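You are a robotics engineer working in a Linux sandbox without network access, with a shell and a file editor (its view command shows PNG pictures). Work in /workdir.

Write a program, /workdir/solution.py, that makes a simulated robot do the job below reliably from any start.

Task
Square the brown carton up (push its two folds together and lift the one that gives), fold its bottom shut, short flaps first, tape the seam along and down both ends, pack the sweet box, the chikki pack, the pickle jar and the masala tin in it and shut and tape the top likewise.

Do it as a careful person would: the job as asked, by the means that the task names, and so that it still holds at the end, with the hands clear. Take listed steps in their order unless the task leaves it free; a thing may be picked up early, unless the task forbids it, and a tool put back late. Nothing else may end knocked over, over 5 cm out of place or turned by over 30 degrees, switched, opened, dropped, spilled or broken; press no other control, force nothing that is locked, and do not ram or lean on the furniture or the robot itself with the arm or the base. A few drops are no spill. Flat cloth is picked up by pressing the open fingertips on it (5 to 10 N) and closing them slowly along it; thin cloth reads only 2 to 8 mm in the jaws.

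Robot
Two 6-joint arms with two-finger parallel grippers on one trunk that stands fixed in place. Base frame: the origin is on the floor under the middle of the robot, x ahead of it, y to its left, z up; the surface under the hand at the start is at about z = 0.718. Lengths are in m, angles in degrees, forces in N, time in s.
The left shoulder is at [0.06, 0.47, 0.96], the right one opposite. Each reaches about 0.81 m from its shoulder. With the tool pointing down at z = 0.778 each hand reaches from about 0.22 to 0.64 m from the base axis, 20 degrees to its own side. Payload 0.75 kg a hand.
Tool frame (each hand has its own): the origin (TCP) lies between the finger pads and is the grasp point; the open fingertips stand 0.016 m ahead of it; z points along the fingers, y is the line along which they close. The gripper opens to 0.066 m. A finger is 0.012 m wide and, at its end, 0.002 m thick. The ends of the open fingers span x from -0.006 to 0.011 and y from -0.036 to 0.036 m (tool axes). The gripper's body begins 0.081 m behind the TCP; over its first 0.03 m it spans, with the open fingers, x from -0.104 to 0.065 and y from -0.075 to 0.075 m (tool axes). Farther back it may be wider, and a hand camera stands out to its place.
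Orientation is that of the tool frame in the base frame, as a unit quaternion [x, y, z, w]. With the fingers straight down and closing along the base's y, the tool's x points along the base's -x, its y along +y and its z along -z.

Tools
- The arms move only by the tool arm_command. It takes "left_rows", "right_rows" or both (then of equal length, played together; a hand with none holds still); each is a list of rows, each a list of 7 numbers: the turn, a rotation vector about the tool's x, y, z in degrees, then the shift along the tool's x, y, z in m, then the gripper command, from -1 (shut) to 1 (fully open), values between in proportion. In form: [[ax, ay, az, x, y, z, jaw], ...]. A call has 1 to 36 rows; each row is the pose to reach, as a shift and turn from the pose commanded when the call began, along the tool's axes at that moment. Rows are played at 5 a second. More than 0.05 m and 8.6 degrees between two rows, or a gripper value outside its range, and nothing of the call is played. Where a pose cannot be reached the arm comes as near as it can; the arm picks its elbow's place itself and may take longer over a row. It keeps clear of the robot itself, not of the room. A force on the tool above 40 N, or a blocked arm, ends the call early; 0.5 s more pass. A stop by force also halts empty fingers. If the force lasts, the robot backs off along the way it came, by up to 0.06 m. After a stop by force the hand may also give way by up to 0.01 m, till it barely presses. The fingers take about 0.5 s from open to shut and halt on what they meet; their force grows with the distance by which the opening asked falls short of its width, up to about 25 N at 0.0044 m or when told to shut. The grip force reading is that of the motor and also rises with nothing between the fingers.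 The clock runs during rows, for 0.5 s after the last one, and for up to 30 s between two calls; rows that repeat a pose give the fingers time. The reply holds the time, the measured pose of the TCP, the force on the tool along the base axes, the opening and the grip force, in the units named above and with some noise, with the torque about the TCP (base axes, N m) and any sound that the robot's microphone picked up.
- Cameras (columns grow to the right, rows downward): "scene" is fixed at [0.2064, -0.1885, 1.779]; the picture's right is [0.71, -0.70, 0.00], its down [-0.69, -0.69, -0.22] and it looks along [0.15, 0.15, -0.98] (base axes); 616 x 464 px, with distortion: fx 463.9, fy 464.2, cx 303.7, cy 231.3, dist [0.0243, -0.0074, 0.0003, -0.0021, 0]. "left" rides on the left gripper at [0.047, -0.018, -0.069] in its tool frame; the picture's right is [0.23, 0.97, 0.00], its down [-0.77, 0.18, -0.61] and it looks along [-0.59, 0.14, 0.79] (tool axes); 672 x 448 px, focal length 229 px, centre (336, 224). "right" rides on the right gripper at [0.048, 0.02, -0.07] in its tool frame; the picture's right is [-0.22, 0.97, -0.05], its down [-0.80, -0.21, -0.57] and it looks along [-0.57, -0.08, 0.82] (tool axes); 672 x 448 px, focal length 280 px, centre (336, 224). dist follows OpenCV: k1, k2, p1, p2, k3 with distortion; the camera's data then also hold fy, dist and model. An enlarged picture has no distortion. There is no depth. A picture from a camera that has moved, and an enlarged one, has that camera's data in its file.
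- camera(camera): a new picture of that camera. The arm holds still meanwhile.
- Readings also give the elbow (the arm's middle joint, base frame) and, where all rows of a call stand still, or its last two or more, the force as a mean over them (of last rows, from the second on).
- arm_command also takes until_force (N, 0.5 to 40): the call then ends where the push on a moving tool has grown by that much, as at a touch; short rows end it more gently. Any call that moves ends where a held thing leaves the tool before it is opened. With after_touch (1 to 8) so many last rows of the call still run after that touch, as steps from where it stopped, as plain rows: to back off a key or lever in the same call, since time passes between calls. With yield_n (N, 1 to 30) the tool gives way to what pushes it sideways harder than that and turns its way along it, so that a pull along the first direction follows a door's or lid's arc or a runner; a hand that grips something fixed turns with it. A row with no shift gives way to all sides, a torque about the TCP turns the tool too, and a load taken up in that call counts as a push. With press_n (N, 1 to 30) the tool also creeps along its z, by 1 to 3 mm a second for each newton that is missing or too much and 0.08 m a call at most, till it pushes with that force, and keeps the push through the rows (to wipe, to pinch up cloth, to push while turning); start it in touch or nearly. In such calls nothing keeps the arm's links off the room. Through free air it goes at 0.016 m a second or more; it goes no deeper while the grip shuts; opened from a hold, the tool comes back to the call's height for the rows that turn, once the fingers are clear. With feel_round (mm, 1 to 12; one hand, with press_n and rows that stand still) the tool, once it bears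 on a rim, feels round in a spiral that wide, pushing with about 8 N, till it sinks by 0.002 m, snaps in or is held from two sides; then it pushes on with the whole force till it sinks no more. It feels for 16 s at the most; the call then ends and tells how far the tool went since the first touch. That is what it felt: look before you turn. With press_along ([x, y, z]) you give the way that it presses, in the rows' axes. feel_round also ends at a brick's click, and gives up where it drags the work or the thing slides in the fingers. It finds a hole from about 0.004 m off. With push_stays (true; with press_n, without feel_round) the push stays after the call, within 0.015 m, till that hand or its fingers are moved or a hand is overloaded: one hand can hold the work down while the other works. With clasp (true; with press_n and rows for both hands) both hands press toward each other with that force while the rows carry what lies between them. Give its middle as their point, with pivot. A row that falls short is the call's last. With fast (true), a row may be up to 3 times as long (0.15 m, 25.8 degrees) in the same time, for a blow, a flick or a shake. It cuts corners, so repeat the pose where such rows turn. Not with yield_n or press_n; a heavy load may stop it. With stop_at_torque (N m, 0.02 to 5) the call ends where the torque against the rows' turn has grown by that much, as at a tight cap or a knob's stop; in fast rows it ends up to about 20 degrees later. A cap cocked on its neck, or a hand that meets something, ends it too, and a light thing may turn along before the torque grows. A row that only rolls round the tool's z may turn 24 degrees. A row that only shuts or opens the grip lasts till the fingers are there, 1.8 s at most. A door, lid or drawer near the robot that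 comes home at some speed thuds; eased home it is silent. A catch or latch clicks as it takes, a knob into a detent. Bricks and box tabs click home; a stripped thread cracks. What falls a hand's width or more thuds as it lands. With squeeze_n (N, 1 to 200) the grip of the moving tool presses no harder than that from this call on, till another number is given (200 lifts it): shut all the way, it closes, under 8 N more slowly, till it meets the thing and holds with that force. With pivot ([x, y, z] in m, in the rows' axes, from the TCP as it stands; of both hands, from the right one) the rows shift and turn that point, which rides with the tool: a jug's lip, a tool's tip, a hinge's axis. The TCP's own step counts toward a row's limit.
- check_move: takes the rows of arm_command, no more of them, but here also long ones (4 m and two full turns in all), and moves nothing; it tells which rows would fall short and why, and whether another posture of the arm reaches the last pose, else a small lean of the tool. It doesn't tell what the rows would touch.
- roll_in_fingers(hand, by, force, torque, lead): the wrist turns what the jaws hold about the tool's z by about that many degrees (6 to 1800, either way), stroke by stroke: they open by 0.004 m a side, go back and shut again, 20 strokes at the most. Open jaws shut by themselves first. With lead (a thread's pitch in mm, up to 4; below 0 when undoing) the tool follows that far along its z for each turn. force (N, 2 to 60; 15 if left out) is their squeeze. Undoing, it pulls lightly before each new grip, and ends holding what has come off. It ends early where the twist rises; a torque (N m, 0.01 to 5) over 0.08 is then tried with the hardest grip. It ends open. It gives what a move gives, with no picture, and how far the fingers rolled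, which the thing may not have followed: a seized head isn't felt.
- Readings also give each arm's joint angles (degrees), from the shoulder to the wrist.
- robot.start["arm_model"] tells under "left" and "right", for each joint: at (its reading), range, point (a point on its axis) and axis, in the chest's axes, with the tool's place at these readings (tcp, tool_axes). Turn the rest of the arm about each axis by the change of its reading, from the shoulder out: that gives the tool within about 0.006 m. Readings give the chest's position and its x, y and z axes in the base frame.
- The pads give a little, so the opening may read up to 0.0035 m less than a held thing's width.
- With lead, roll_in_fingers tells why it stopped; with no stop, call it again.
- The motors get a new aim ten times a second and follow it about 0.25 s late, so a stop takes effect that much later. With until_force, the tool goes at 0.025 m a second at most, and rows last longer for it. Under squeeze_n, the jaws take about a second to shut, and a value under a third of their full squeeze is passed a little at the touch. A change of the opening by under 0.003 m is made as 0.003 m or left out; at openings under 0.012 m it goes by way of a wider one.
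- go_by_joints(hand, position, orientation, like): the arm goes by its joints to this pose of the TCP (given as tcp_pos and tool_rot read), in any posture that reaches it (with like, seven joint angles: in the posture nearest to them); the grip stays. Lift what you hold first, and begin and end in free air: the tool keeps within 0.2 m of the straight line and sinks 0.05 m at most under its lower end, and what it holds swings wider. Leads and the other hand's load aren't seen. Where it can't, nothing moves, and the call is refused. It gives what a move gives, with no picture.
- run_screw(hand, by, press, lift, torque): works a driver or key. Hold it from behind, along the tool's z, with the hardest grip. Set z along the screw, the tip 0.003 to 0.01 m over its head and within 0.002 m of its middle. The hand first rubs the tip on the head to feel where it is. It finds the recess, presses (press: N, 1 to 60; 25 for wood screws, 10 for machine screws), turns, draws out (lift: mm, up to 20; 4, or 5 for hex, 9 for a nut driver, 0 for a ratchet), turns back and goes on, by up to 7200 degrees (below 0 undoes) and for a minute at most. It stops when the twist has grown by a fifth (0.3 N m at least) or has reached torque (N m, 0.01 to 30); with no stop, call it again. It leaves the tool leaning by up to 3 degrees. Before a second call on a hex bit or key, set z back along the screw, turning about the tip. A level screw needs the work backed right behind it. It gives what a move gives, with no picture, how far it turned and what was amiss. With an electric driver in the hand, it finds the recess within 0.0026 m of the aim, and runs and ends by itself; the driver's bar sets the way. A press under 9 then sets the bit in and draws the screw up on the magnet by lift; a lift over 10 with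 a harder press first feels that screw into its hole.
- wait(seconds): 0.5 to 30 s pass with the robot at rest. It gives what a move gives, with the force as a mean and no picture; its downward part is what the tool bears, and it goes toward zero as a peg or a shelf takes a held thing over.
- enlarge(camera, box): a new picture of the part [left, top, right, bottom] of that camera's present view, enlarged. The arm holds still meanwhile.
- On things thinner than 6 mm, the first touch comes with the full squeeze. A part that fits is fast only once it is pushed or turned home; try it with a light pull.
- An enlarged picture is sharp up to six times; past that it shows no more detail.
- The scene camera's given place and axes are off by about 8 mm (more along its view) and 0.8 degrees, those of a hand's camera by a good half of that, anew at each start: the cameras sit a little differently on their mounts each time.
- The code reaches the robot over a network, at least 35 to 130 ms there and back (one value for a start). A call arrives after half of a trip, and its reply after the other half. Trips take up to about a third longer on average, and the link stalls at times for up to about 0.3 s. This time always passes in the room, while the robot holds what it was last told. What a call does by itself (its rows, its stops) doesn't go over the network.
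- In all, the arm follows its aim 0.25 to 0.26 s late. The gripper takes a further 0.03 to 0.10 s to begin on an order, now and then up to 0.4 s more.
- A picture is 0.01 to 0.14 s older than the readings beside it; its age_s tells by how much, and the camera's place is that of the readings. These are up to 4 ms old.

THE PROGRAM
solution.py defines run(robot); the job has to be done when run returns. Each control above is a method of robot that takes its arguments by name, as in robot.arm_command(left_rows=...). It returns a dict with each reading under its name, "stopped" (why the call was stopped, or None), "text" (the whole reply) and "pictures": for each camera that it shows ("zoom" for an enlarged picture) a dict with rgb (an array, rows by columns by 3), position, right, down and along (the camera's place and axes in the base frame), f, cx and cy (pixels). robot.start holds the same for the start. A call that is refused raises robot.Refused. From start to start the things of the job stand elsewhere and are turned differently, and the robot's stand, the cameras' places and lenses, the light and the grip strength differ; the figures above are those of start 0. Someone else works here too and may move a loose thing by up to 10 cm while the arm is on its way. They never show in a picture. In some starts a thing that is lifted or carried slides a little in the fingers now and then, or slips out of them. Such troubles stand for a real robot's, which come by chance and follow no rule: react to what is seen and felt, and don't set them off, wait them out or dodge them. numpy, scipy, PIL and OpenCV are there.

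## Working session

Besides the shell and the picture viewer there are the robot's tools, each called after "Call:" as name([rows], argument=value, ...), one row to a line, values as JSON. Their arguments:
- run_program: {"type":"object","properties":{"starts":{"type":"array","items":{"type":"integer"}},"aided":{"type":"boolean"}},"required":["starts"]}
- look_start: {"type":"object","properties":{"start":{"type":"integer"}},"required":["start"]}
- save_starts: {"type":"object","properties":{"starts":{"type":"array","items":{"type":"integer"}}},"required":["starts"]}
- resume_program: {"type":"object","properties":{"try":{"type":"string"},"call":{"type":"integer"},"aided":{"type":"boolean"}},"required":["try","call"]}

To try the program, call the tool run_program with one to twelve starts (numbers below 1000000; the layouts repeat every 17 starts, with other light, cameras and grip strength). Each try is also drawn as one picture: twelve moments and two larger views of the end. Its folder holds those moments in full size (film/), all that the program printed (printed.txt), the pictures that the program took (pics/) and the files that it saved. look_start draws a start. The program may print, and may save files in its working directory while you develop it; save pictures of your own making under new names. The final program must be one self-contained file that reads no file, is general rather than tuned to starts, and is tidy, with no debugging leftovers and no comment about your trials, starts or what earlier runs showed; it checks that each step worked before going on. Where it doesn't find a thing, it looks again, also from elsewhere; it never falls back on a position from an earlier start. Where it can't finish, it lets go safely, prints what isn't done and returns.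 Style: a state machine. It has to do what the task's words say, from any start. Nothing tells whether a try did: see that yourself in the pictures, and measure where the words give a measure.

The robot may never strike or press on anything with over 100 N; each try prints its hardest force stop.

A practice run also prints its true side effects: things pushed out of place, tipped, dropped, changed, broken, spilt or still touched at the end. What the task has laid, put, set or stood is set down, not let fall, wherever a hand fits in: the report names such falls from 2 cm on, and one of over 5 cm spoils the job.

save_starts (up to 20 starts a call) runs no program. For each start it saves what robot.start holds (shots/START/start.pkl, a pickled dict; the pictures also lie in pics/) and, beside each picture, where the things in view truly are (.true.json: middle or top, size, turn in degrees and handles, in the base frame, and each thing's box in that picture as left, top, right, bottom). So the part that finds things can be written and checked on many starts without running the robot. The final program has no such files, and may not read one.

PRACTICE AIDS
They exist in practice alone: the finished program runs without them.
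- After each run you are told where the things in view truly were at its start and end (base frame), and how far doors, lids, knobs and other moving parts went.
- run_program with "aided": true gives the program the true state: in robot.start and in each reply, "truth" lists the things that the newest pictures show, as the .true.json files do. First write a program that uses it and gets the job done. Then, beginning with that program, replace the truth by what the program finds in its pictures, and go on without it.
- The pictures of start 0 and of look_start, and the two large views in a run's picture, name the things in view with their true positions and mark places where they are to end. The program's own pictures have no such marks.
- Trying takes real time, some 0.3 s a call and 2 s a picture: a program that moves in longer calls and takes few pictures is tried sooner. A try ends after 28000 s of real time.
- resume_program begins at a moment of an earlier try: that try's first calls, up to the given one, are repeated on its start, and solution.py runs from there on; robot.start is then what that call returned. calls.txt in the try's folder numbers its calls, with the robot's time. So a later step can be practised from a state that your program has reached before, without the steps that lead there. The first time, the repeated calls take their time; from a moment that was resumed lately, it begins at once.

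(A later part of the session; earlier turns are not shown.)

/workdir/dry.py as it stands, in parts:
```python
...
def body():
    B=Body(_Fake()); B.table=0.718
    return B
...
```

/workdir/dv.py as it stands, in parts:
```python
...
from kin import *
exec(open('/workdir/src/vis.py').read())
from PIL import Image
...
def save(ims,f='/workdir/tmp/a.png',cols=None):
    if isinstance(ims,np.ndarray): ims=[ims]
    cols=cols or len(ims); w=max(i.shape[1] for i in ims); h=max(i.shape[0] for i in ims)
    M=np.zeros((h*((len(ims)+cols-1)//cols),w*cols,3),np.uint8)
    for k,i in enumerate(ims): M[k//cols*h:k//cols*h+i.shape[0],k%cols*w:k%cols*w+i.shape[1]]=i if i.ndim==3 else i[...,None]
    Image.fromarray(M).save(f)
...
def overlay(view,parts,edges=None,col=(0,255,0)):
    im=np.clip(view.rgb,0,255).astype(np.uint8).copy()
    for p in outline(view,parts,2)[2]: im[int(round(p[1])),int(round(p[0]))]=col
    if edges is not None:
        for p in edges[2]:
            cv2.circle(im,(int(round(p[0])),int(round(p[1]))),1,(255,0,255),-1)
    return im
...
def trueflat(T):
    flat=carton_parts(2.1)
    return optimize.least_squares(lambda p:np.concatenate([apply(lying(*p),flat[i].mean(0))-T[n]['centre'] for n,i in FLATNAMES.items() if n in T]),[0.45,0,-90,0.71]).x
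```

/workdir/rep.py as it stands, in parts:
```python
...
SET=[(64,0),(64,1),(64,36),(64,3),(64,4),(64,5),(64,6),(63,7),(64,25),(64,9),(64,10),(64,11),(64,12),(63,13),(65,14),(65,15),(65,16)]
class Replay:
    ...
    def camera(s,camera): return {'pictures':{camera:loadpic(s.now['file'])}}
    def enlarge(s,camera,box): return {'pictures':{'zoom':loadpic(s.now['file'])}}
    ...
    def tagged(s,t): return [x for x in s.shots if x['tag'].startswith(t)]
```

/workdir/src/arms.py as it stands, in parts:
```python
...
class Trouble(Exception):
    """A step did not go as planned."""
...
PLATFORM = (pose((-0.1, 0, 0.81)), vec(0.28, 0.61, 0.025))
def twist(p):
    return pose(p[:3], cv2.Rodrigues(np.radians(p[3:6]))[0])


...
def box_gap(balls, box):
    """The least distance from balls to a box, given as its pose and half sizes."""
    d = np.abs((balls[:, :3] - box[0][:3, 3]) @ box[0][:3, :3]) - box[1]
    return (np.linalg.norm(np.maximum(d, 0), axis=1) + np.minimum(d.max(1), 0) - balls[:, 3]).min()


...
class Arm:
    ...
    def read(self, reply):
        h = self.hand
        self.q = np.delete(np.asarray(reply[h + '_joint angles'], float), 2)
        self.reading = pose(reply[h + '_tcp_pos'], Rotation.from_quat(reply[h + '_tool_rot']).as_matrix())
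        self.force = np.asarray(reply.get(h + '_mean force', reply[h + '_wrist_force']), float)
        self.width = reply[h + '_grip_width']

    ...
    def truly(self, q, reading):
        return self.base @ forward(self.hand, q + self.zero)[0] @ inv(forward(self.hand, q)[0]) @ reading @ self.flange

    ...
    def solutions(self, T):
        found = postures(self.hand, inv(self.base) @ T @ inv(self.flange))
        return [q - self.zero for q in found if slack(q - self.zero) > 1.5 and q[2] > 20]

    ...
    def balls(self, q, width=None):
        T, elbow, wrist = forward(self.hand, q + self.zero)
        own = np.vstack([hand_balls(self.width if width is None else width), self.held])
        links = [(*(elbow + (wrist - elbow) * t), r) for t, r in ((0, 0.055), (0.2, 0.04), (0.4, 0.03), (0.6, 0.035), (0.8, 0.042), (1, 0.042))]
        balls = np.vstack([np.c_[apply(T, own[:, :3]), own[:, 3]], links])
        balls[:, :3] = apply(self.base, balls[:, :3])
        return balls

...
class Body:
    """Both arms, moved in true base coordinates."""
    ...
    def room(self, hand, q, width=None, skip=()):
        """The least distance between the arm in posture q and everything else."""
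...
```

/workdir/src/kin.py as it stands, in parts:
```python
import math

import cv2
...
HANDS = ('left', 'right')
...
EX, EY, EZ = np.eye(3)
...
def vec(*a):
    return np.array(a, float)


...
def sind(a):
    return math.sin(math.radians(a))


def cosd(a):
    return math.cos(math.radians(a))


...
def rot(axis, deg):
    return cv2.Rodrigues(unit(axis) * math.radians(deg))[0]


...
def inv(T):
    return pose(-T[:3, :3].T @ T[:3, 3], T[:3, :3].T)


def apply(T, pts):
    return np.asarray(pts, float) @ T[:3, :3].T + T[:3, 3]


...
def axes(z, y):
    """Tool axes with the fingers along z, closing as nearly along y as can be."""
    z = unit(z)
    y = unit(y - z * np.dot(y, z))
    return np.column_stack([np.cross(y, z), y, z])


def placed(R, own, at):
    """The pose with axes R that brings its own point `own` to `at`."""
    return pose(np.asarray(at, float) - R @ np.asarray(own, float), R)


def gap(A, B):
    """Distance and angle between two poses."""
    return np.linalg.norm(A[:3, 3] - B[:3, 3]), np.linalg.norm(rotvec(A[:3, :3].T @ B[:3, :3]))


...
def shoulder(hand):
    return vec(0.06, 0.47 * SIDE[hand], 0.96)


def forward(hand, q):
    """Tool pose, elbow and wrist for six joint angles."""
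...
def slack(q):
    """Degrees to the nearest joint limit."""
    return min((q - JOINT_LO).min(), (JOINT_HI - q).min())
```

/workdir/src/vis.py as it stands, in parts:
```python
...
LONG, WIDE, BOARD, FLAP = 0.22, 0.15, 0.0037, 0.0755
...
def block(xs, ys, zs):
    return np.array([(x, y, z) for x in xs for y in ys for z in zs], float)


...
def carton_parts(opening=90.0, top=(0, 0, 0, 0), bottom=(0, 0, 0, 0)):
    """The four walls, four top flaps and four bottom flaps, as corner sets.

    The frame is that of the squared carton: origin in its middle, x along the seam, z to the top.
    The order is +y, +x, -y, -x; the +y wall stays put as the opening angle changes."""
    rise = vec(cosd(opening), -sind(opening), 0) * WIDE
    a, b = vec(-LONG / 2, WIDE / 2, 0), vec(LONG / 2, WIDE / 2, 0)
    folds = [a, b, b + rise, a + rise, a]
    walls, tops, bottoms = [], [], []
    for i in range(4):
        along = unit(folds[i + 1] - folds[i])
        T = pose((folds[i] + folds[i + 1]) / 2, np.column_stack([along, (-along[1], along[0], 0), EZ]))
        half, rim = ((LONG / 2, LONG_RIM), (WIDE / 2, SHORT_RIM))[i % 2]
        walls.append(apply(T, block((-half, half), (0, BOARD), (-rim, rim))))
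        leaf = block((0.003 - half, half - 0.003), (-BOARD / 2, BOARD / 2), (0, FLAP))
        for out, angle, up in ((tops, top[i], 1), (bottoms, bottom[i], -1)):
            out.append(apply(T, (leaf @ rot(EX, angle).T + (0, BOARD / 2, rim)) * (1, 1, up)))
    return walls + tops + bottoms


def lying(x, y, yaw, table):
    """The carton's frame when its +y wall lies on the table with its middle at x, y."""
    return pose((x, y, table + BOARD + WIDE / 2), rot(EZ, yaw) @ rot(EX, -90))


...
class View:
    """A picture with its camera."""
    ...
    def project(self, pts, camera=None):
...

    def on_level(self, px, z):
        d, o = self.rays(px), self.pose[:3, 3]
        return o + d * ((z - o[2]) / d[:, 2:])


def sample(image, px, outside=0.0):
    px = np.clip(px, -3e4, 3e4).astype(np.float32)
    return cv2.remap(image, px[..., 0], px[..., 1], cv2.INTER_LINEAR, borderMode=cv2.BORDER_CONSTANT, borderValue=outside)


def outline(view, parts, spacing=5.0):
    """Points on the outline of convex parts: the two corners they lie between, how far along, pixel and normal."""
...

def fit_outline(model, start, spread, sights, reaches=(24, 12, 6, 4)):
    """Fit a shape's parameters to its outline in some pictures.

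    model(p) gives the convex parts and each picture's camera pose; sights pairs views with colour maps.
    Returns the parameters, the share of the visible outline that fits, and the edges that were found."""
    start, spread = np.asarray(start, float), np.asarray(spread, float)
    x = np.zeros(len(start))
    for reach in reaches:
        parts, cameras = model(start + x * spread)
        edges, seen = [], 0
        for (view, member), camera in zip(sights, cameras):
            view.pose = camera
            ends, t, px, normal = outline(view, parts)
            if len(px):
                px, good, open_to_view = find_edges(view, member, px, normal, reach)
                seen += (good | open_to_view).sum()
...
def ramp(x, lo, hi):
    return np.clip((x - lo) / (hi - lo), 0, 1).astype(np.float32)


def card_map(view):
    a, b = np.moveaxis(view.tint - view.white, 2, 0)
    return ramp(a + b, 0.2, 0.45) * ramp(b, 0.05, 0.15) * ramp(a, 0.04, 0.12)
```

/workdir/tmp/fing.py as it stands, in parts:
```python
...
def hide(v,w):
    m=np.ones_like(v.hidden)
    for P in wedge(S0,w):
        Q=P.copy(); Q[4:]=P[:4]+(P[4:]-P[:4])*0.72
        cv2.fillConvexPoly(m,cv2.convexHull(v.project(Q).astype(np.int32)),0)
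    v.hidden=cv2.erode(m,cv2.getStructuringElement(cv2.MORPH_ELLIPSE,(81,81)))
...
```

View /workdir/tmp/a.png

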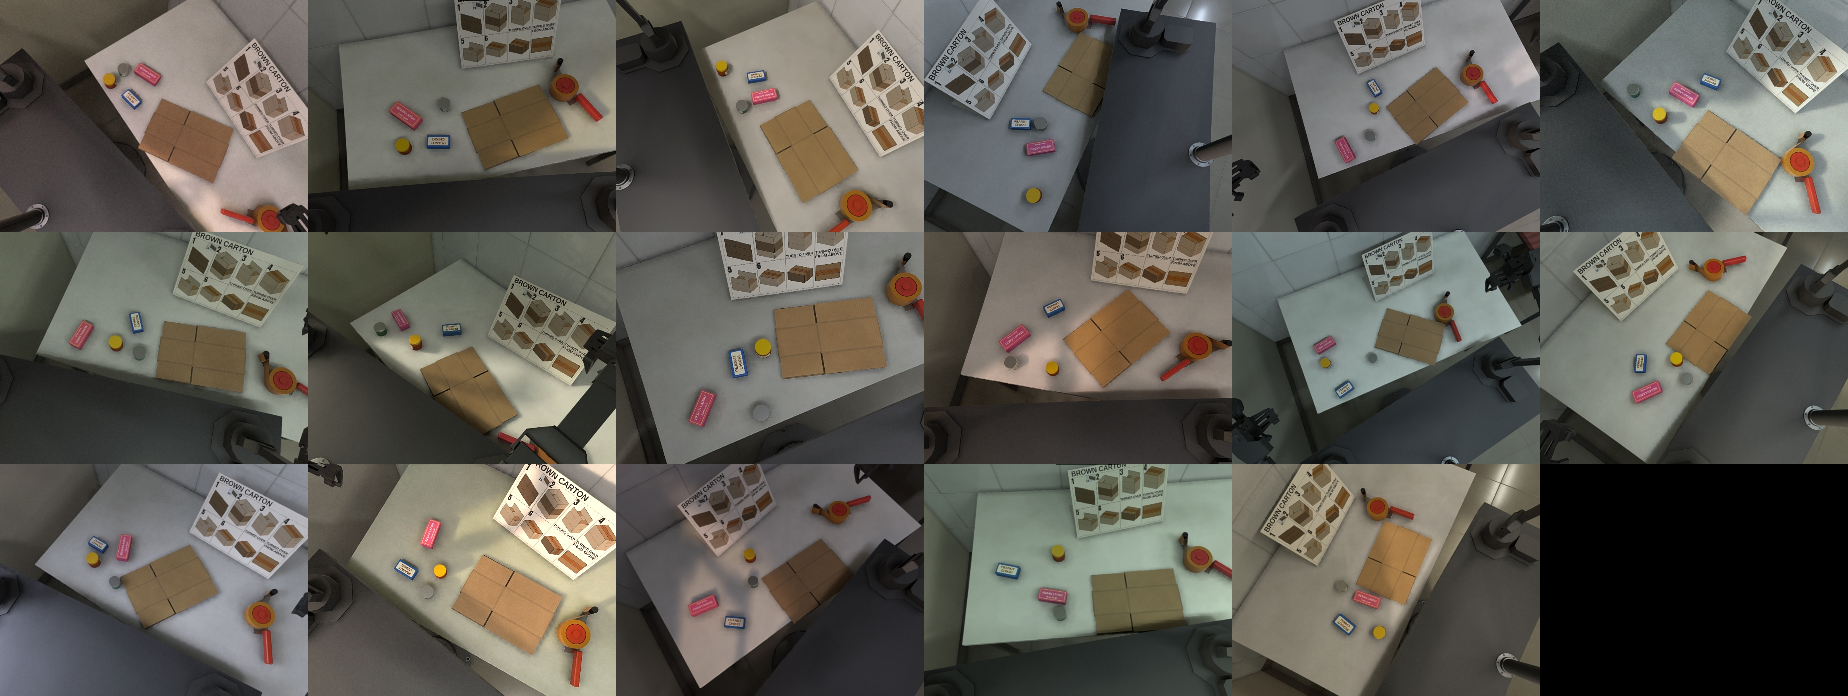

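```bash
cd /workdir && cat tmp/dv.py | head -3; python3 - <<'EOF'
import re
s=open('src/vis.py').read()
s=s.replace("""        walls.append(apply(T, block((-half, half), (0, BOARD), (-rim, rim))))""","""        end = half + BOARD * (1 - i % 2)
        walls.append(apply(T, block((-end, end), (0, BOARD), (-rim, rim))))""")
s=s.replace('''    def on_level(self, px, z):''','''    def hide(self, part, margin=4):
        """Mark what a convex part covers."""
        pts = (part[:, None, None] + (part[:, None] - part[:, None, None]) * np.linspace(0, 0.5, 12)[:, None]).reshape(-1, 3)
        pts = pts[apply(inv(self.pose), pts)[:, 2] > 0.005]
        if len(pts) > 2:
            hull = cv2.convexHull(np.clip(self.project(pts), -2e4, 2e4).astype(np.int32))
            cv2.fillPoly(self.hidden, [hull], 1)
            cv2.polylines(self.hidden, [hull], True, 1, 2 * margin)

    def hide_balls(self, balls):
        for ball, px, own in zip(balls, self.project(balls[:, :3]), apply(inv(self.pose), balls[:, :3])):
            if own[2] > ball[3] and np.abs(px).max() < 3000:
                cv2.circle(self.hidden, px.astype(int), int(self.focal[0] * ball[3] * np.linalg.norm(own) / own[2] ** 2) + 2, 1, -1)

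    def on_level(self, px, z):''')
open('src/vis.py','w').write(s)
EOF
cat > src/eyes.py <<'EOF'


# ---------------------------------------------------------------- looking

REST = vec(-10, -10, 85, 0, 100, 0)
CELL = 0.004
FLOOR_PLAN = np.stack(np.meshgrid(np.arange(0.1, 1.0, CELL), np.arange(-0.9, 0.8, CELL), indexing='ij'), -1)
FLAT = carton_parts(2.1)
ARM_SPREAD = vec(0.004, 0.004, 0.004, 0.3, 0.3, 0.3, 0.6, 0.6, 0.6, 2.5, 2.5, 2.5, 0.001, 0.001, 0.001, 0.4, 0.4, 0.4)
SCENE_SPREAD = vec(0.008, 0.008, 0.02, 0.8, 0.8, 0.8)


def plan_of(view, image, z, outside=0.0):
    """A picture laid out on the floor plan, for things at the height z."""
    pts = np.dstack([FLOOR_PLAN, np.full(FLOOR_PLAN.shape[:2], z)])
    return sample(image, view.project(pts), outside)


def vote(views, colour, *heights):
    """For each cell of the floor plan, from -1 to 1, whether a column of this colour stands on it."""
    total = 0.0
    for view in views:
        signed = (2 * colour(view) - 1) * (1 - view.hidden)
        total = total + np.min([plan_of(view, signed, z) for z in heights], 0)
    return np.clip(total, -1, 1).astype(np.float32)


def best_place(layers, yaws):
    """The x, y, yaw and score at which footprints best cover their votes; a footprint is a set of corners."""
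    best = (0.0, 0.0, 0.0, -1.0)
    n = math.ceil(max(np.linalg.norm(shape[:, :2], axis=1).max() for _, shape in layers) / CELL)
    for yaw in yaws:
        score, area = 0.0, 0.0
        for votes, shape in layers:
            stamp = np.zeros((2 * n + 1, 2 * n + 1), np.float32)
            cells = (shape @ rot(EZ, yaw).T)[:, 1::-1] / CELL + n
            cv2.fillPoly(stamp, [cv2.convexHull(cells.round().astype(np.int32))], 1)
            score, area = score + cv2.filter2D(votes, -1, stamp, borderType=cv2.BORDER_CONSTANT), area + stamp.sum()
        score = cv2.GaussianBlur(score / area, (0, 0), 1)
        if score.max() > best[3]:
            best = (*FLOOR_PLAN.reshape(-1, 2)[score.argmax()], float(yaw), float(score.max()))
    return best


def finger_parts(width):
    """Each finger's wedge and root, in the tool's axes."""
    tip = block((-0.00107, 0.0093), (0, 0.0005), (0.016,))
    middle = block((-0.0165, 0.0204), (0.004, 0.0211), (-0.034,))
    root = block((-0.028, 0.028), (0.007, 0.0265), (-0.057, -0.07))
    return [(np.vstack([end, middle]) + (0, width / 2, 0)) * (1, s, 1) for end in (tip, root) for s in (1, -1)]


class Eyes:
    """The three cameras, and what is known of how they and the arms truly stand."""

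    def __init__(self, body):
        self.body = body
        self.fix = np.eye(4)
        pictures = body.robot.start['pictures']
        self.whole = View(pictures['scene'])
        self.whites = {name: np.median(View(p).tint[:200].reshape(-1, 2), 0) for name, p in pictures.items()}
        for h in HANDS:
            body[h].bracket = body[h].mount = inv(body[h].reading) @ View(pictures[h]).given

    def shot(self, camera):
        return self.prepare(camera, self.body.robot.camera(camera=camera)['pictures'][camera])

    def zoom(self, at, half):
        """An enlarged scene picture that reaches `half` metres round a point."""
        size = vec(*self.whole.hidden.shape[::-1])
        span = size * min(half * self.whole.focal[1] / apply(inv(self.whole.pose), at)[2] / size[1], 0.5)
        middle = np.clip(self.whole.project(at), span, size - span)
        box = np.r_[middle - span, middle + span].round().astype(int).tolist()
        return self.prepare('scene', self.body.robot.enlarge(camera='scene', box=box)['pictures']['zoom'])

    def prepare(self, camera, picture):
        view = View(picture)
        view.camera, view.white = camera, self.whites[camera]
        view.arms = {h: (arm.q, arm.reading, arm.width) for h, arm in self.body.arms.items()}
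        self.mask(view)
        return view

    def pose_of(self, view):
        if view.camera == 'scene':
            return self.fix @ view.given
        arm = self.body[view.camera]
        return arm.truly(*view.arms[view.camera][:2]) @ arm.mount

    def mask(self, view):
        """Place the camera and mark what the robot and its stand hide from it."""
        view.pose = self.pose_of(view)
        view.hidden[:] = 0
        view.hide(apply(PLATFORM[0], block((-1, 1), (-1, 1), (-1, 1)) * (PLATFORM[1] + 0.005)))
        for h, (q, reading, width) in view.arms.items():
            arm = self.body[h]
            if h == view.camera:
                for part in finger_parts(width):
                    view.hide(apply(arm.truly(q, reading), part))
            else:
                upper = np.linspace(shoulder(h) - 0.08 * EZ, forward(h, q)[1], 8)
                view.hide_balls(np.vstack([arm.balls(q, width), np.c_[upper, np.full(8, 0.055)]]))

    def viewpoints(self, hand, target, near, far, count=60):
        """Free postures from which the hand's camera sees the target."""
        arm, rng, found = self.body[hand], np.random.default_rng(1), []
        for _ in range(2500):
            away = rot(EZ, rng.uniform(-180, 180)) @ rot(EY, rng.uniform(0, 55)) @ EZ
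            R = axes(-away, rot(EZ, rng.uniform(-180, 180)) @ EX) @ rot(EY, 20)
            eye = target + away * rng.uniform(near, far)
            if box_gap(np.c_[np.linspace(target, eye, 12), np.zeros(12)], PLATFORM) < 0.06:
                continue
            found += [q for q in arm.solutions(placed(R, arm.mount[:3, 3], eye))
                      if slack(q) > 10 and 30 < q[2] < 135 and abs(q[4]) > 15 and abs(q[3]) < 100 and self.body.room(hand, q) > 0.04]
            if len(found) >= count:
                break
        return found

    def balance(self, views):
        """Take the table's colour as the camera's white."""
        middle = (np.abs(FLOOR_PLAN - (0.47, -0.05)) < (0.18, 0.45)).all(2)
        tints = [plan_of(v, v.tint, self.body.table)[middle & (plan_of(v, v.hidden, self.body.table, 1) == 0)] for v in views]
        tints = np.vstack(tints)
        white = self.whites[views[0].camera]
        for within in (0.4, 0.2, 0.2):
            white[:] = np.median(tints[np.linalg.norm(tints - white, axis=1) < within], 0)

    def fit_mount(self, hand, views):
        """Find the camera's seat on the hand from the fingers, which stay put while the room behind them changes."""
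        arm, view = self.body[hand], copy.copy(views[0])
        view.rgb = np.percentile([v.rgb / v.rgb.mean() * 100 for v in views], 70, axis=0).astype(np.float32)
        light = cv2.GaussianBlur(view.rgb.max(2), (0, 0), 0.8)
        dark = 1 - ramp(light / np.percentile(light, 75), 0.45, 0.7)
        wedges = finger_parts(view.arms[hand][2])[:2]
        view.pose, view.hidden = arm.bracket, np.zeros_like(view.hidden)
        for wedge in wedges:
            view.hide(np.vstack([wedge[:4], 0.28 * wedge[:4] + 0.72 * wedge[4:]]), 40)
        view.hidden = 1 - view.hidden
        p, share, _ = fit_outline(lambda p: (wedges, [arm.bracket @ twist(p)]), np.zeros(6), (0.003, 0.003, 0.009, 0.3, 0.3, 0.3),
                                  [(view, dark)], (30, 20, 12, 6, 4))
        arm.mount = arm.bracket @ twist(p)
        self.dbg = view, wedges, p
        return share

    def find_flat(self, views):
        """The flat carton's x, y and yaw, roughly."""
        z = self.body.table + 0.008
        x, y, yaw, score = best_place([(vote(views, card_map, z), block((-0.187, 0.187), (-0.131, 0.131), (0,)))], range(-180, 0, 3))
        if score < 0.3:
            raise Trouble('the flat carton is not in sight')
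        return vec(x - cosd(yaw) * WIDE / 2, y - sind(yaw) * WIDE / 2, yaw)

    def calibrate(self, views, flat):
        """Fit both arms, the scene camera, the table's height and the flat carton to the carton's outline."""
        def model(p):
            for h, own in zip(HANDS, (p[:18], p[18:36])):
                self.body[h].calibrate(own)
            self.fix = self.whole.given @ twist(p[36:42]) @ inv(self.whole.given)
            self.body.table = p[45]
            T = lying(*p[42:])
            return [apply(T, part) for part in FLAT], [self.pose_of(v) for v in views]

        start, spread = np.r_[np.zeros(42), flat, self.body.table], np.r_[ARM_SPREAD, ARM_SPREAD, SCENE_SPREAD, 0.03, 0.03, 4, 0.015]
        p = start
        for reaches in ((50, 36, 24), (20, 10, 5, 4)):
            p, share, edges = fit_outline(model, start, spread, [(v, card_map(v)) for v in views], reaches, p)
            model(p)
            for view in views:
                self.mask(view)
        self.dbg = p, edges
        return p[42:45], share
EOF
python3 - <<'EOF'
s=open('/workdir/src/vis.py').read()
s=s.replace("def fit_outline(model, start, spread, sights, reaches=(24, 12, 6, 4)):","def fit_outline(model, start, spread, sights, reaches=(24, 12, 6, 4), guess=None):")
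s=s.replace("    x = np.zeros(len(start))\n    for reach","    x = np.zeros(len(start)) if guess is None else (guess - start) / spread\n    for reach")
open('/workdir/src/vis.py','w').write(s)
s=open('/workdir/src/kin.py').read()
s=s.replace("import math\n","import copy\nimport math\n",1)
open('/workdir/src/kin.py','w').write(s)
EOF
cat > tmp/c.py <<'EOF'
import sys; sys.path.insert(0,'/workdir')
from rep import *
from multiprocessing import Pool
cv2.setNumThreads(1)
def one(key,n=8):
    R=Replay(key); B=Body(R); B.table=0.72; E=Eyes(B); t0=time.process_time()
    sc=[R.view(E,s) for s in R.shots[:3]]; E.balance(sc[:1]); flat=E.find_flat(sc[:1])
    V={h:[R.view(E,s) for s in R.tagged('cal '+h)] for h in HANDS}; ims=[]; txt=''
    for h in HANDS:
        E.balance(V[h][:n]); q=E.fit_mount(h,V[h][:n]); v,w,p=E.dbg; ims.append(overlay(v,w)[100:350,130:540]); txt+=f' {q:.2f} {(p*(1e3,1e3,1e3,1,1,1)).round(1)}'
    views=[sc[0],sc[2]]+V['left'][:n]+V['right'][:n]
    f,share=E.calibrate(views,flat); p,edges=E.dbg
    tf=trueflat(R.truth)
    print(key,txt,f'{share:.2f}',((p[42:]-tf)*(1e3,1e3,1,1e3)).round(1),f'{time.process_time()-t0:.0f}s',flush=True)
    T=lying(*p[42:]); parts=[apply(T,x) for x in FLAT]
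    allv=[sc[0],sc[2]]+V['left']+V['right']
    for v in allv: E.mask(v)
    save([cv2.resize((overlay(v,parts)*(1-0.4*v.hidden[...,None]*vec(0,1,1))).astype(np.uint8),None,fx=0.45,fy=0.45,interpolation=cv2.INTER_AREA) for v in allv],f'tmp/cal_{key[1]}.png',6)
    pickle.dump((p,{h:B[h].mount for h in HANDS},E.whites),open(f'tmp/cal{n}_{key[1]}.pkl','wb'))
    return ims
if __name__=='__main__':
    r=Pool(2).map(one,SET,1); save(sum(r,[]),cols=5)
EOF
export OMP_NUM_THREADS=1 OPENBLAS_NUM_THREADS=1; time python3 tmp/c.py
```

```text
import sys,json,glob,pickle,os
sys.path.insert(0,'/workdir/src')
from kin import *
(64, 0)  0.96 [-6.7 -3.7 -1.1 -0.3 -0.3 -0.2] 1.00 [ 0.8 -1.3  3.  -0.3  0.1  0.7] 0.12 [-22.9  -8.7  -0.   15.4] 4s
(64, 1)  0.96 [ 2.8  1.9  2.3 -0.6  0.1 -0.2] 1.00 [ 0.5 -5.5 -1.  -0.1  0.   0.5] 0.57 [0.5 0.6 0.3 3.9] 4s
(64, 36)  0.66 [-0.6  4.6 -9.9 -0.4 -0.2 -0.4] 0.76 [-1.   6.6 -3.4 -0.6 -0.   0.1] 0.95 [-4.1  0.4  0.3  1.6] 4s
(64, 3)  0.67 [ -1.5   0.2 -10.4  -0.4  -0.2  -0. ] 0.93 [-0.3  3.7 -0.6 -0.5  0.2  0.4] 0.88 [-5.1  1.2  0.7  2.1] 4s
(64, 5)  0.76 [ 0.9  0.8  7.2  0.1  0.  -0.5] 1.00 [ 3.  -1.2 -5.2 -0.3  0.2  0.4] 0.52 [-4.9  4.6  0.1 -0. ] 4s
(64, 4)  0.98 [ 3.   0.9  8.3 -0.7  0.  -0.1] 0.81 [ 3.1  2.5 -5.4 -0.4  0.2  0.3] 0.92 [ 3.8 -0.3  0.1  1.6] 4s
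(64, 6)  0.92 [ 2.7  2.8  6.5 -0.2 -0.2 -0.2] 1.00 [ 4.2 -3.6 -6.9 -0.1  0.1  0.2] 0.93 [-4.4 -4.9 -0.7  1.5] 4s
(63, 7)  0.74 [-2.3 -1.3 -8.5  0.  -0.2 -0.1] 0.97 [ 0.2  0.1 -0.4 -0.6  0.3 -0. ] 0.93 [-1.1 -0.9  0.1  0.9] 4s
(64, 9)  0.99 [-0.3  3.1 -0.  -0.4 -0.3  0.2] 0.86 [ 4.9  4.9  1.2 -0.2  0.2  0.4] 0.96 [-3.  -3.8 -0.5  1.3] 4s
(64, 25)  1.00 [-0.8  3.1  6.2 -0.7 -0.3  0.2] 1.00 [ 2.9  4.1  6.4 -0.4  0.2  0.3] 0.60 [ 4.3 -9.5 -0.4  5.3] 4s
(64, 10)  1.00 [ 3.3 -2.3  4.8 -0.2 -0.   0.2] 0.97 [-2.1 -4.8  1.3 -0.2 -0.1 -0. ] 0.51 [-8.8  4.1  0.6  4.7] 4s
(64, 11)  1.00 [ 3.  -2.6 -5.3 -0.3  0.  -0.4] 1.00 [ 7.1 -0.4  1.6 -0.3  0.4  0.1] 0.89 [-4.6 -1.   0.1  1.6] 4s
(64, 12)  0.98 [ 1.2  1.7  0.3 -0.2 -0.1 -0.7] 1.00 [-2.2 -1.9 -1.8 -0.1  0.1  0.4] 0.58 [-3.1  8.5  0.6 -1.7] 4s
(63, 13)  1.00 [-2.8  0.5  1.4 -0.2 -0.  -0.6] 0.95 [ 0.9  2.8 -3.7 -0.5  0.  -0.2] 0.52 [  5.1 -12.   -1.5   3.9] 4s
(65, 14)  0.47 [  1.6  -0.4 -11.5  -0.2   0.    0.1] 0.95 [ 5.7 -2.  -5.   0.   0.3  0.2] 0.95 [3.2 2.9 0.2 4.4] 4s
(65, 15)  0.74 [-7.8  2.4 -5.1 -0.6 -0.3 -0.6] 1.00 [ 5.7  1.3  6.5 -0.2  0.2  0.1] 0.90 [ 0.2 -5.8 -0.3  2.4] 4s
(65, 16)  0.59 [ -3.5   0.5 -13.9  -0.1  -0.2  -0.2] 1.00 [ 0.  -0.8  7.9 -0.6  0.1  0.3] 0.13 [ 21.  -14.    0.8  33.4] 4s
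real	0m50.475s
user	1m31.076s
sys	0m1.712s
```

View /workdir/tmp/a.png

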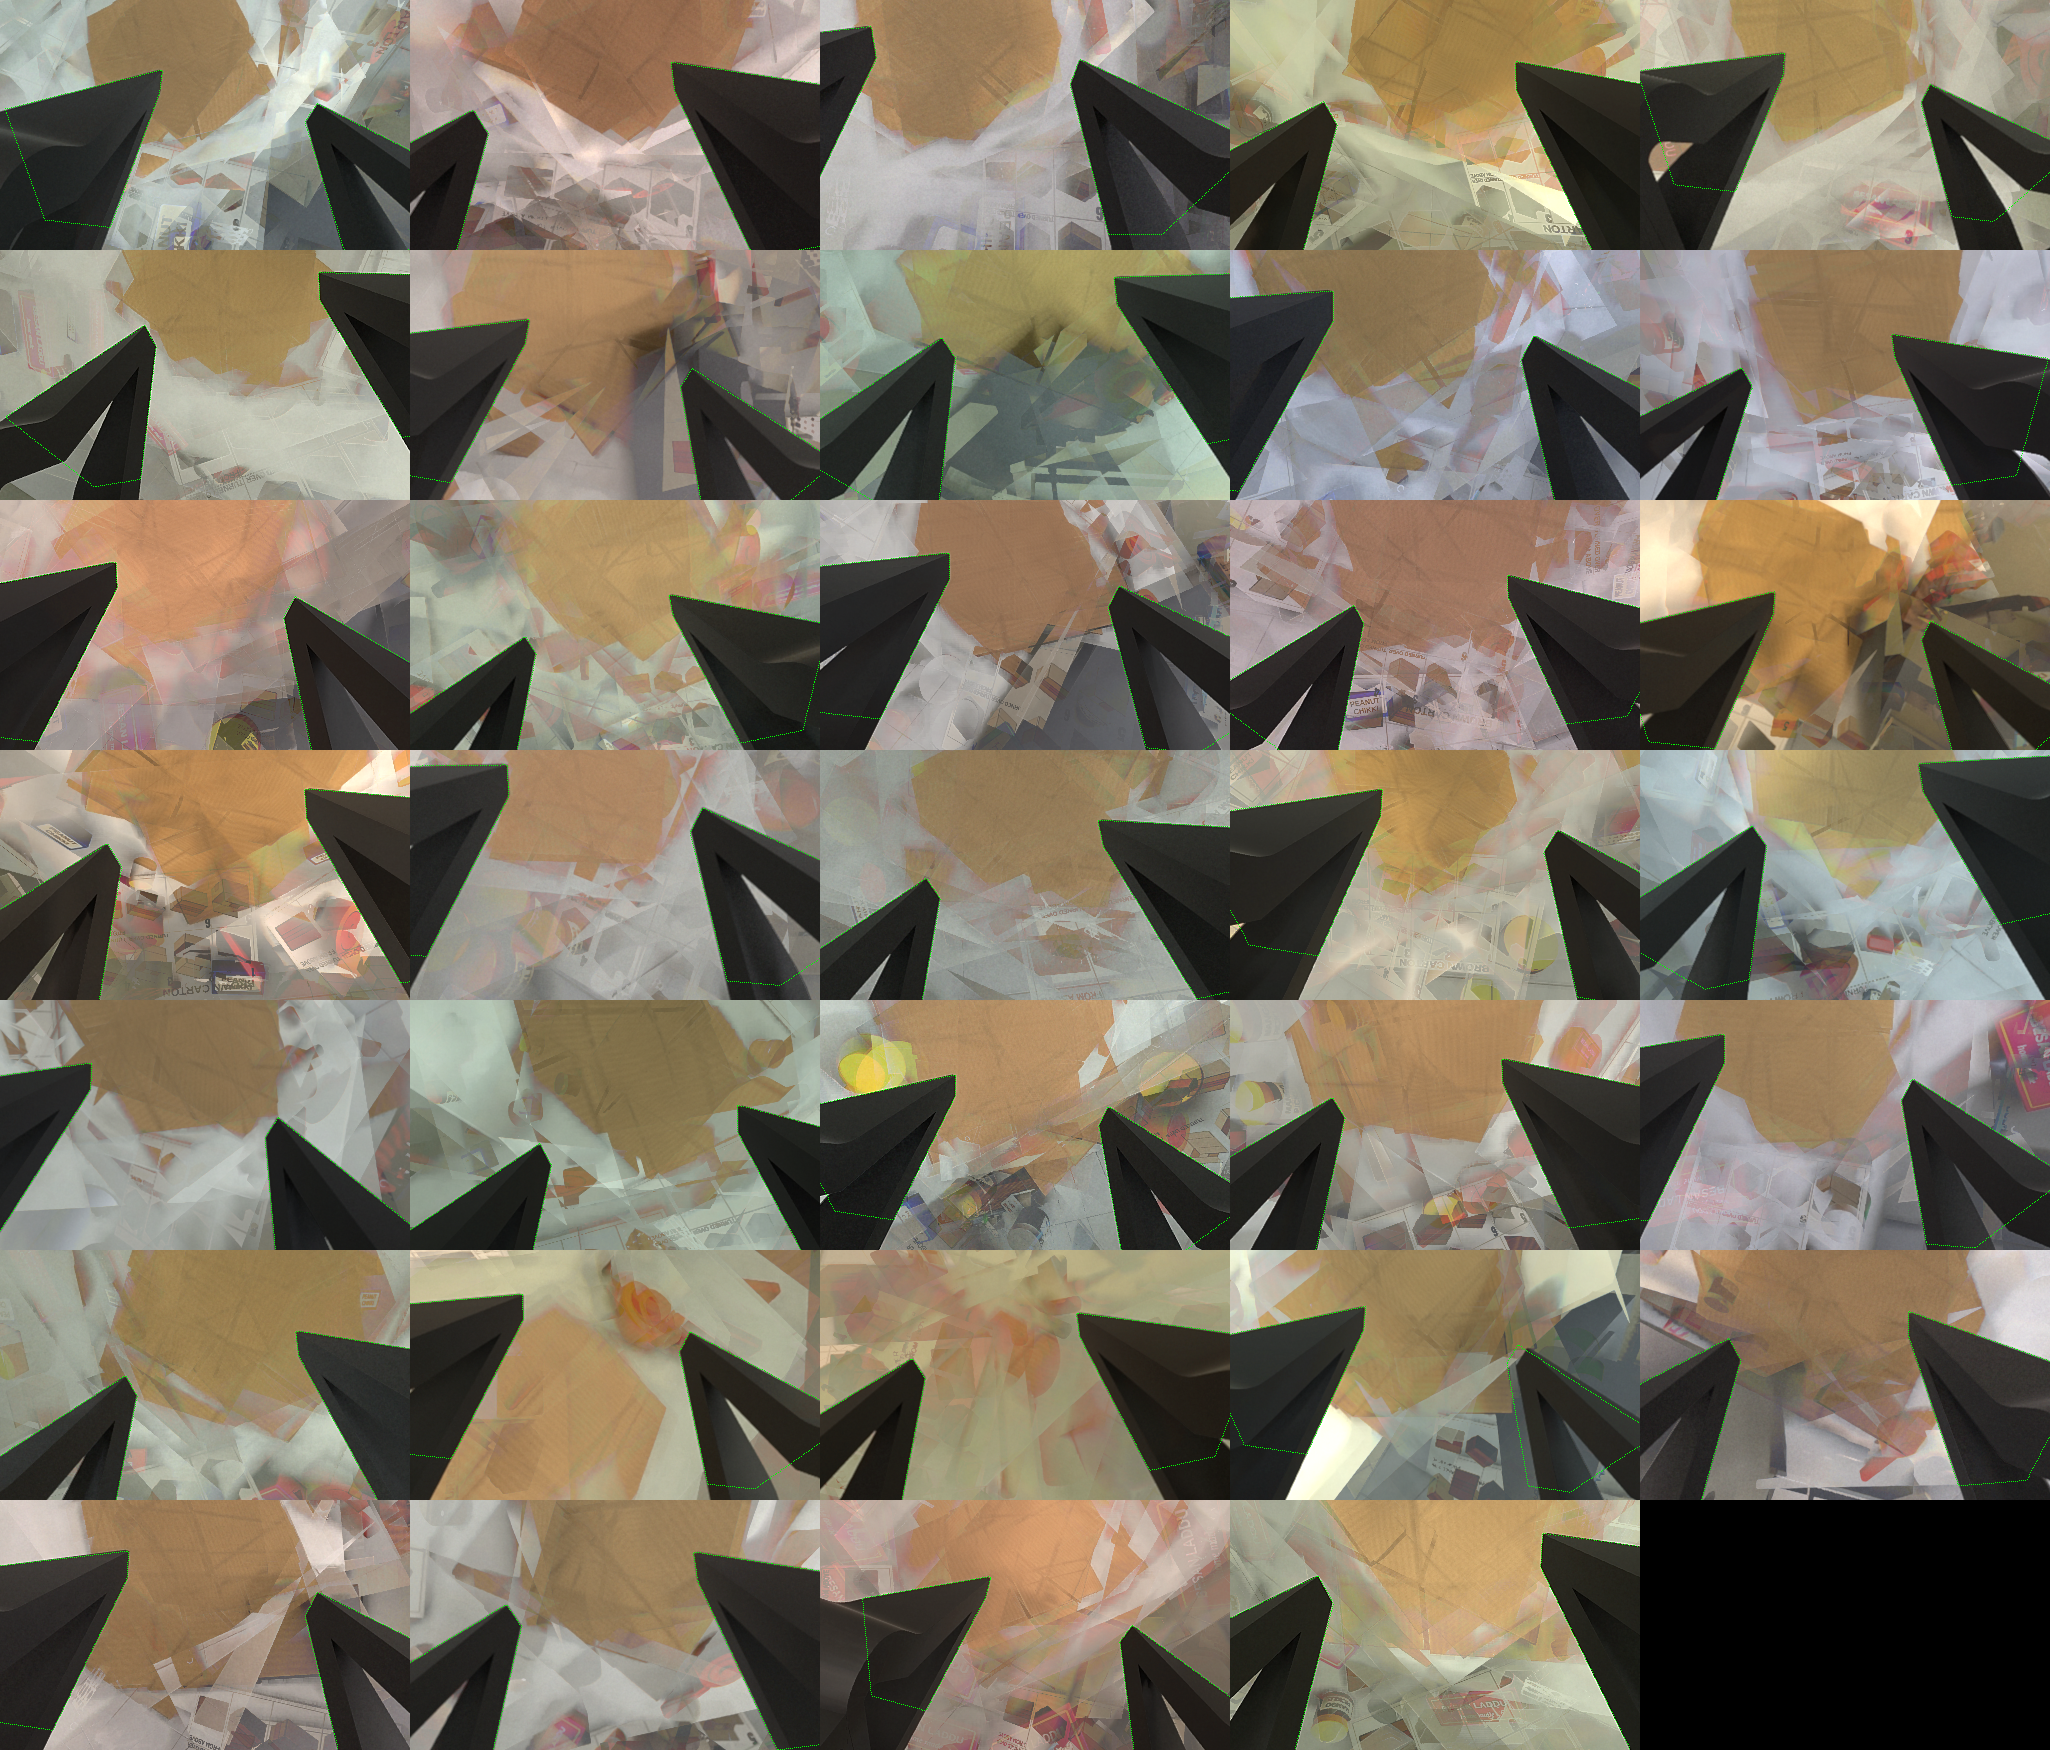

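View /workdir/tmp/cal_0.png

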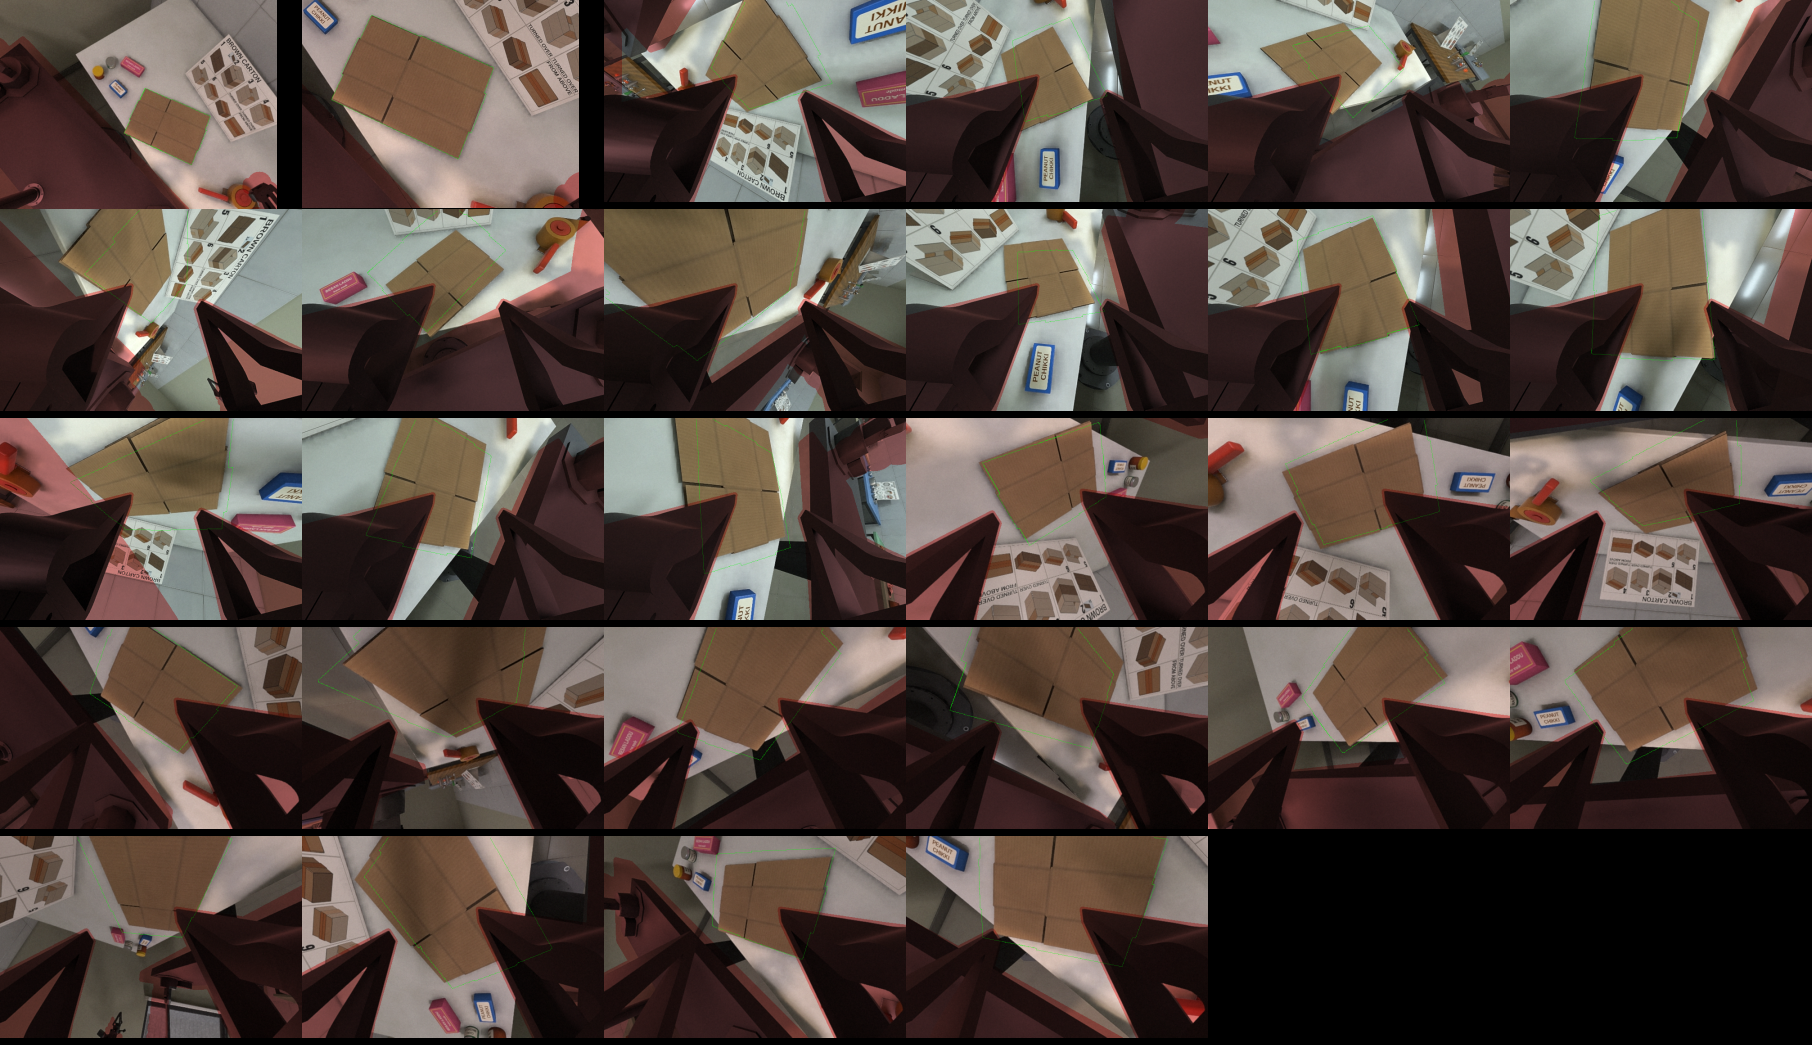

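```bash
cd /workdir && cat > tmp/t.py <<'EOF'
import sys; sys.path.insert(0,'/workdir')
from rep import *
for key in [(64,0),(64,1)]:
    R=Replay(key); B=Body(R); E=Eyes(B)
    for s in R.tagged('cal'):
        v=R.view(E,s); a=B[s['cam']]
        print(s['cam'],a.q.round(0),np.array(gap(forward(a.hand,a.q)[0],a.reading)).round(4),np.array(gap(a.reading@a.bracket,v.given)).round(4))
EOF
python3 tmp/t.py | head -30
```

```text
left [51. 26. 81. 25. 52.  1.] [0.0009 0.077 ] [0.0004 0.0627]
left [ 55.   9. 116.  93.  20.  44.] [0.0009 0.0734] [0.0004 0.0673]
left [ 87.  15. 118.  77. -42. 147.] [0.0007 0.0836] [0.0005 0.0937]
left [ 53.  56.  31.  23.  63. 164.] [0.0011 0.1121] [0.0009 0.1177]
left [ 84.  29.  92. -62.  48.  10.] [0.0007 0.1337] [0.0004 0.1479]
left [  87.   49.   41.  -46.   69. -120.] [0.0009 0.0965] [0.0006 0.203 ]
left [  52.   48.   61.   31.   34. -148.] [0.0011 0.2242] [0.0004 0.2065]
left [  38.   16.  124.  -67.  -48. -153.] [0.0009 0.0795] [0.0005 0.0718]
left [  58.   27.   98.  -99.  -16. -119.] [0.0013 0.1193] [0.0006 0.1607]
left [  71.   39.   81.  -44.   16. -162.] [0.0009 0.0749] [0.0009 0.1247]
left [ 76.  48.  52. -20.  61.  67.] [0.0008 0.1268] [0.0007 0.1403]
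left [ 56.  29.  85.  38.  22. 145.] [0.0007 0.1162] [0.0006 0.1854]
left [ 37.  53.  55.  66.  61. 112.] [0.0006 0.1695] [0.0004 0.1528]
right [ -2.   2.  98.  23.  92. -22.] [0.0006 0.0538] [0.0004 0.0155]
right [ 38.  30.  54.   1. 113.  24.] [0.0002 0.1408] [0.0004 0.1399]
right [ 76.  -2. 113. -24.  76.  77.] [0.0004 0.063 ] [0.0002 0.0965]
right [ 24.  16.  71.  18.  89. 140.] [0.001  0.1074] [0.0003 0.069 ]
right [ 66.  59.  38. -26. 108. 151.] [0.0004 0.1247] [0.0002 0.0864]
right [  39.   36.   52.   -9.   97. -117.] [0.0007 0.1129] [0.0002 0.0513]
right [  81.   15.  108.  -46.   66. -142.] [0.0006 0.117 ] [0.0002 0.0955]
right [  30.  -27.  126.    1.   47. -141.] [0.0006 0.1633] [0.0003 0.1452]
right [  46.    5.  102.  -15.   59. -132.] [0.0009 0.1407] [0.0005 0.1076]
right [  -5.   16.   94.   29.   76. -138.] [0.0011 0.084 ] [0.0003 0.1321]
right [ 54.  15.  96. -24.  77. -26.] [0.0004 0.1006] [0.0004 0.0856]
right [ -5.   4. 101.  41.  77. 126.] [0.0008 0.1979] [0.0002 0.0632]
right [ 32.   1. 111.  11.  49. 163.] [0.001  0.1676] [0.0002 0.0598]
left [51. 27. 78. 24. 53.  2.] [0.0004 0.0448] [0.0008 0.2322]
left [ 35.  28. 104.  99.  45.  74.] [0.0009 0.0725] [0.0007 0.1035]
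left [ 37.  55.  44.  53.  62. 151.] [0.0009 0.0791] [0.0002 0.1448]
left [ 68.  23.  92. -10.  16. 161.] [0.0009 0.1265] [0.0002 0.0634]
```

```bash
cd /workdir && python3 - <<'EOF'
s=open('/workdir/src/eyes.py').read()
s=s.replace("""        view.arms = {h: (arm.q, arm.reading, arm.width) for h, arm in self.body.arms.items()}
""","""        view.arms = {h: (arm.q, view.given @ inv(arm.bracket) if h == camera else arm.reading, arm.width)
                     for h, arm in self.body.arms.items()}
""")
open('/workdir/src/eyes.py','w').write(s)
EOF
cat > tmp/t.py <<'EOF'
import sys; sys.path.insert(0,'/workdir')
from rep import *
key=(64,0); n=8
R=Replay(key); B=Body(R); B.table=0.72; E=Eyes(B)
sc=[R.view(E,s) for s in R.shots[:3]]; E.balance(sc[:1]); flat=E.find_flat(sc[:1]); print(flat,trueflat(R.truth))
V={h:[R.view(E,s) for s in R.tagged('cal '+h)][:8] for h in HANDS}
for h in HANDS: E.balance(V[h]); E.fit_mount(h,V[h])
T=lying(*flat,0.72); parts=[apply(T,x) for x in FLAT]; ims=[]
for v in V['left']+V['right']:
    E.mask(v); im=(v.rgb*0.5+card_map(v)[...,None]*vec(0,0,120)).astype(np.uint8)
    for p in outline(v,parts,2)[2]: cv2.circle(im,p.astype(int),2,(0,255,0),-1)
    ims.append(im[::2,::2])
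save(ims,cols=4)
EOF
python3 tmp/t.py
```

```text
[  0.3771  -0.138  -69.    ] [  0.4009  -0.1224 -69.4024   0.7183]
```

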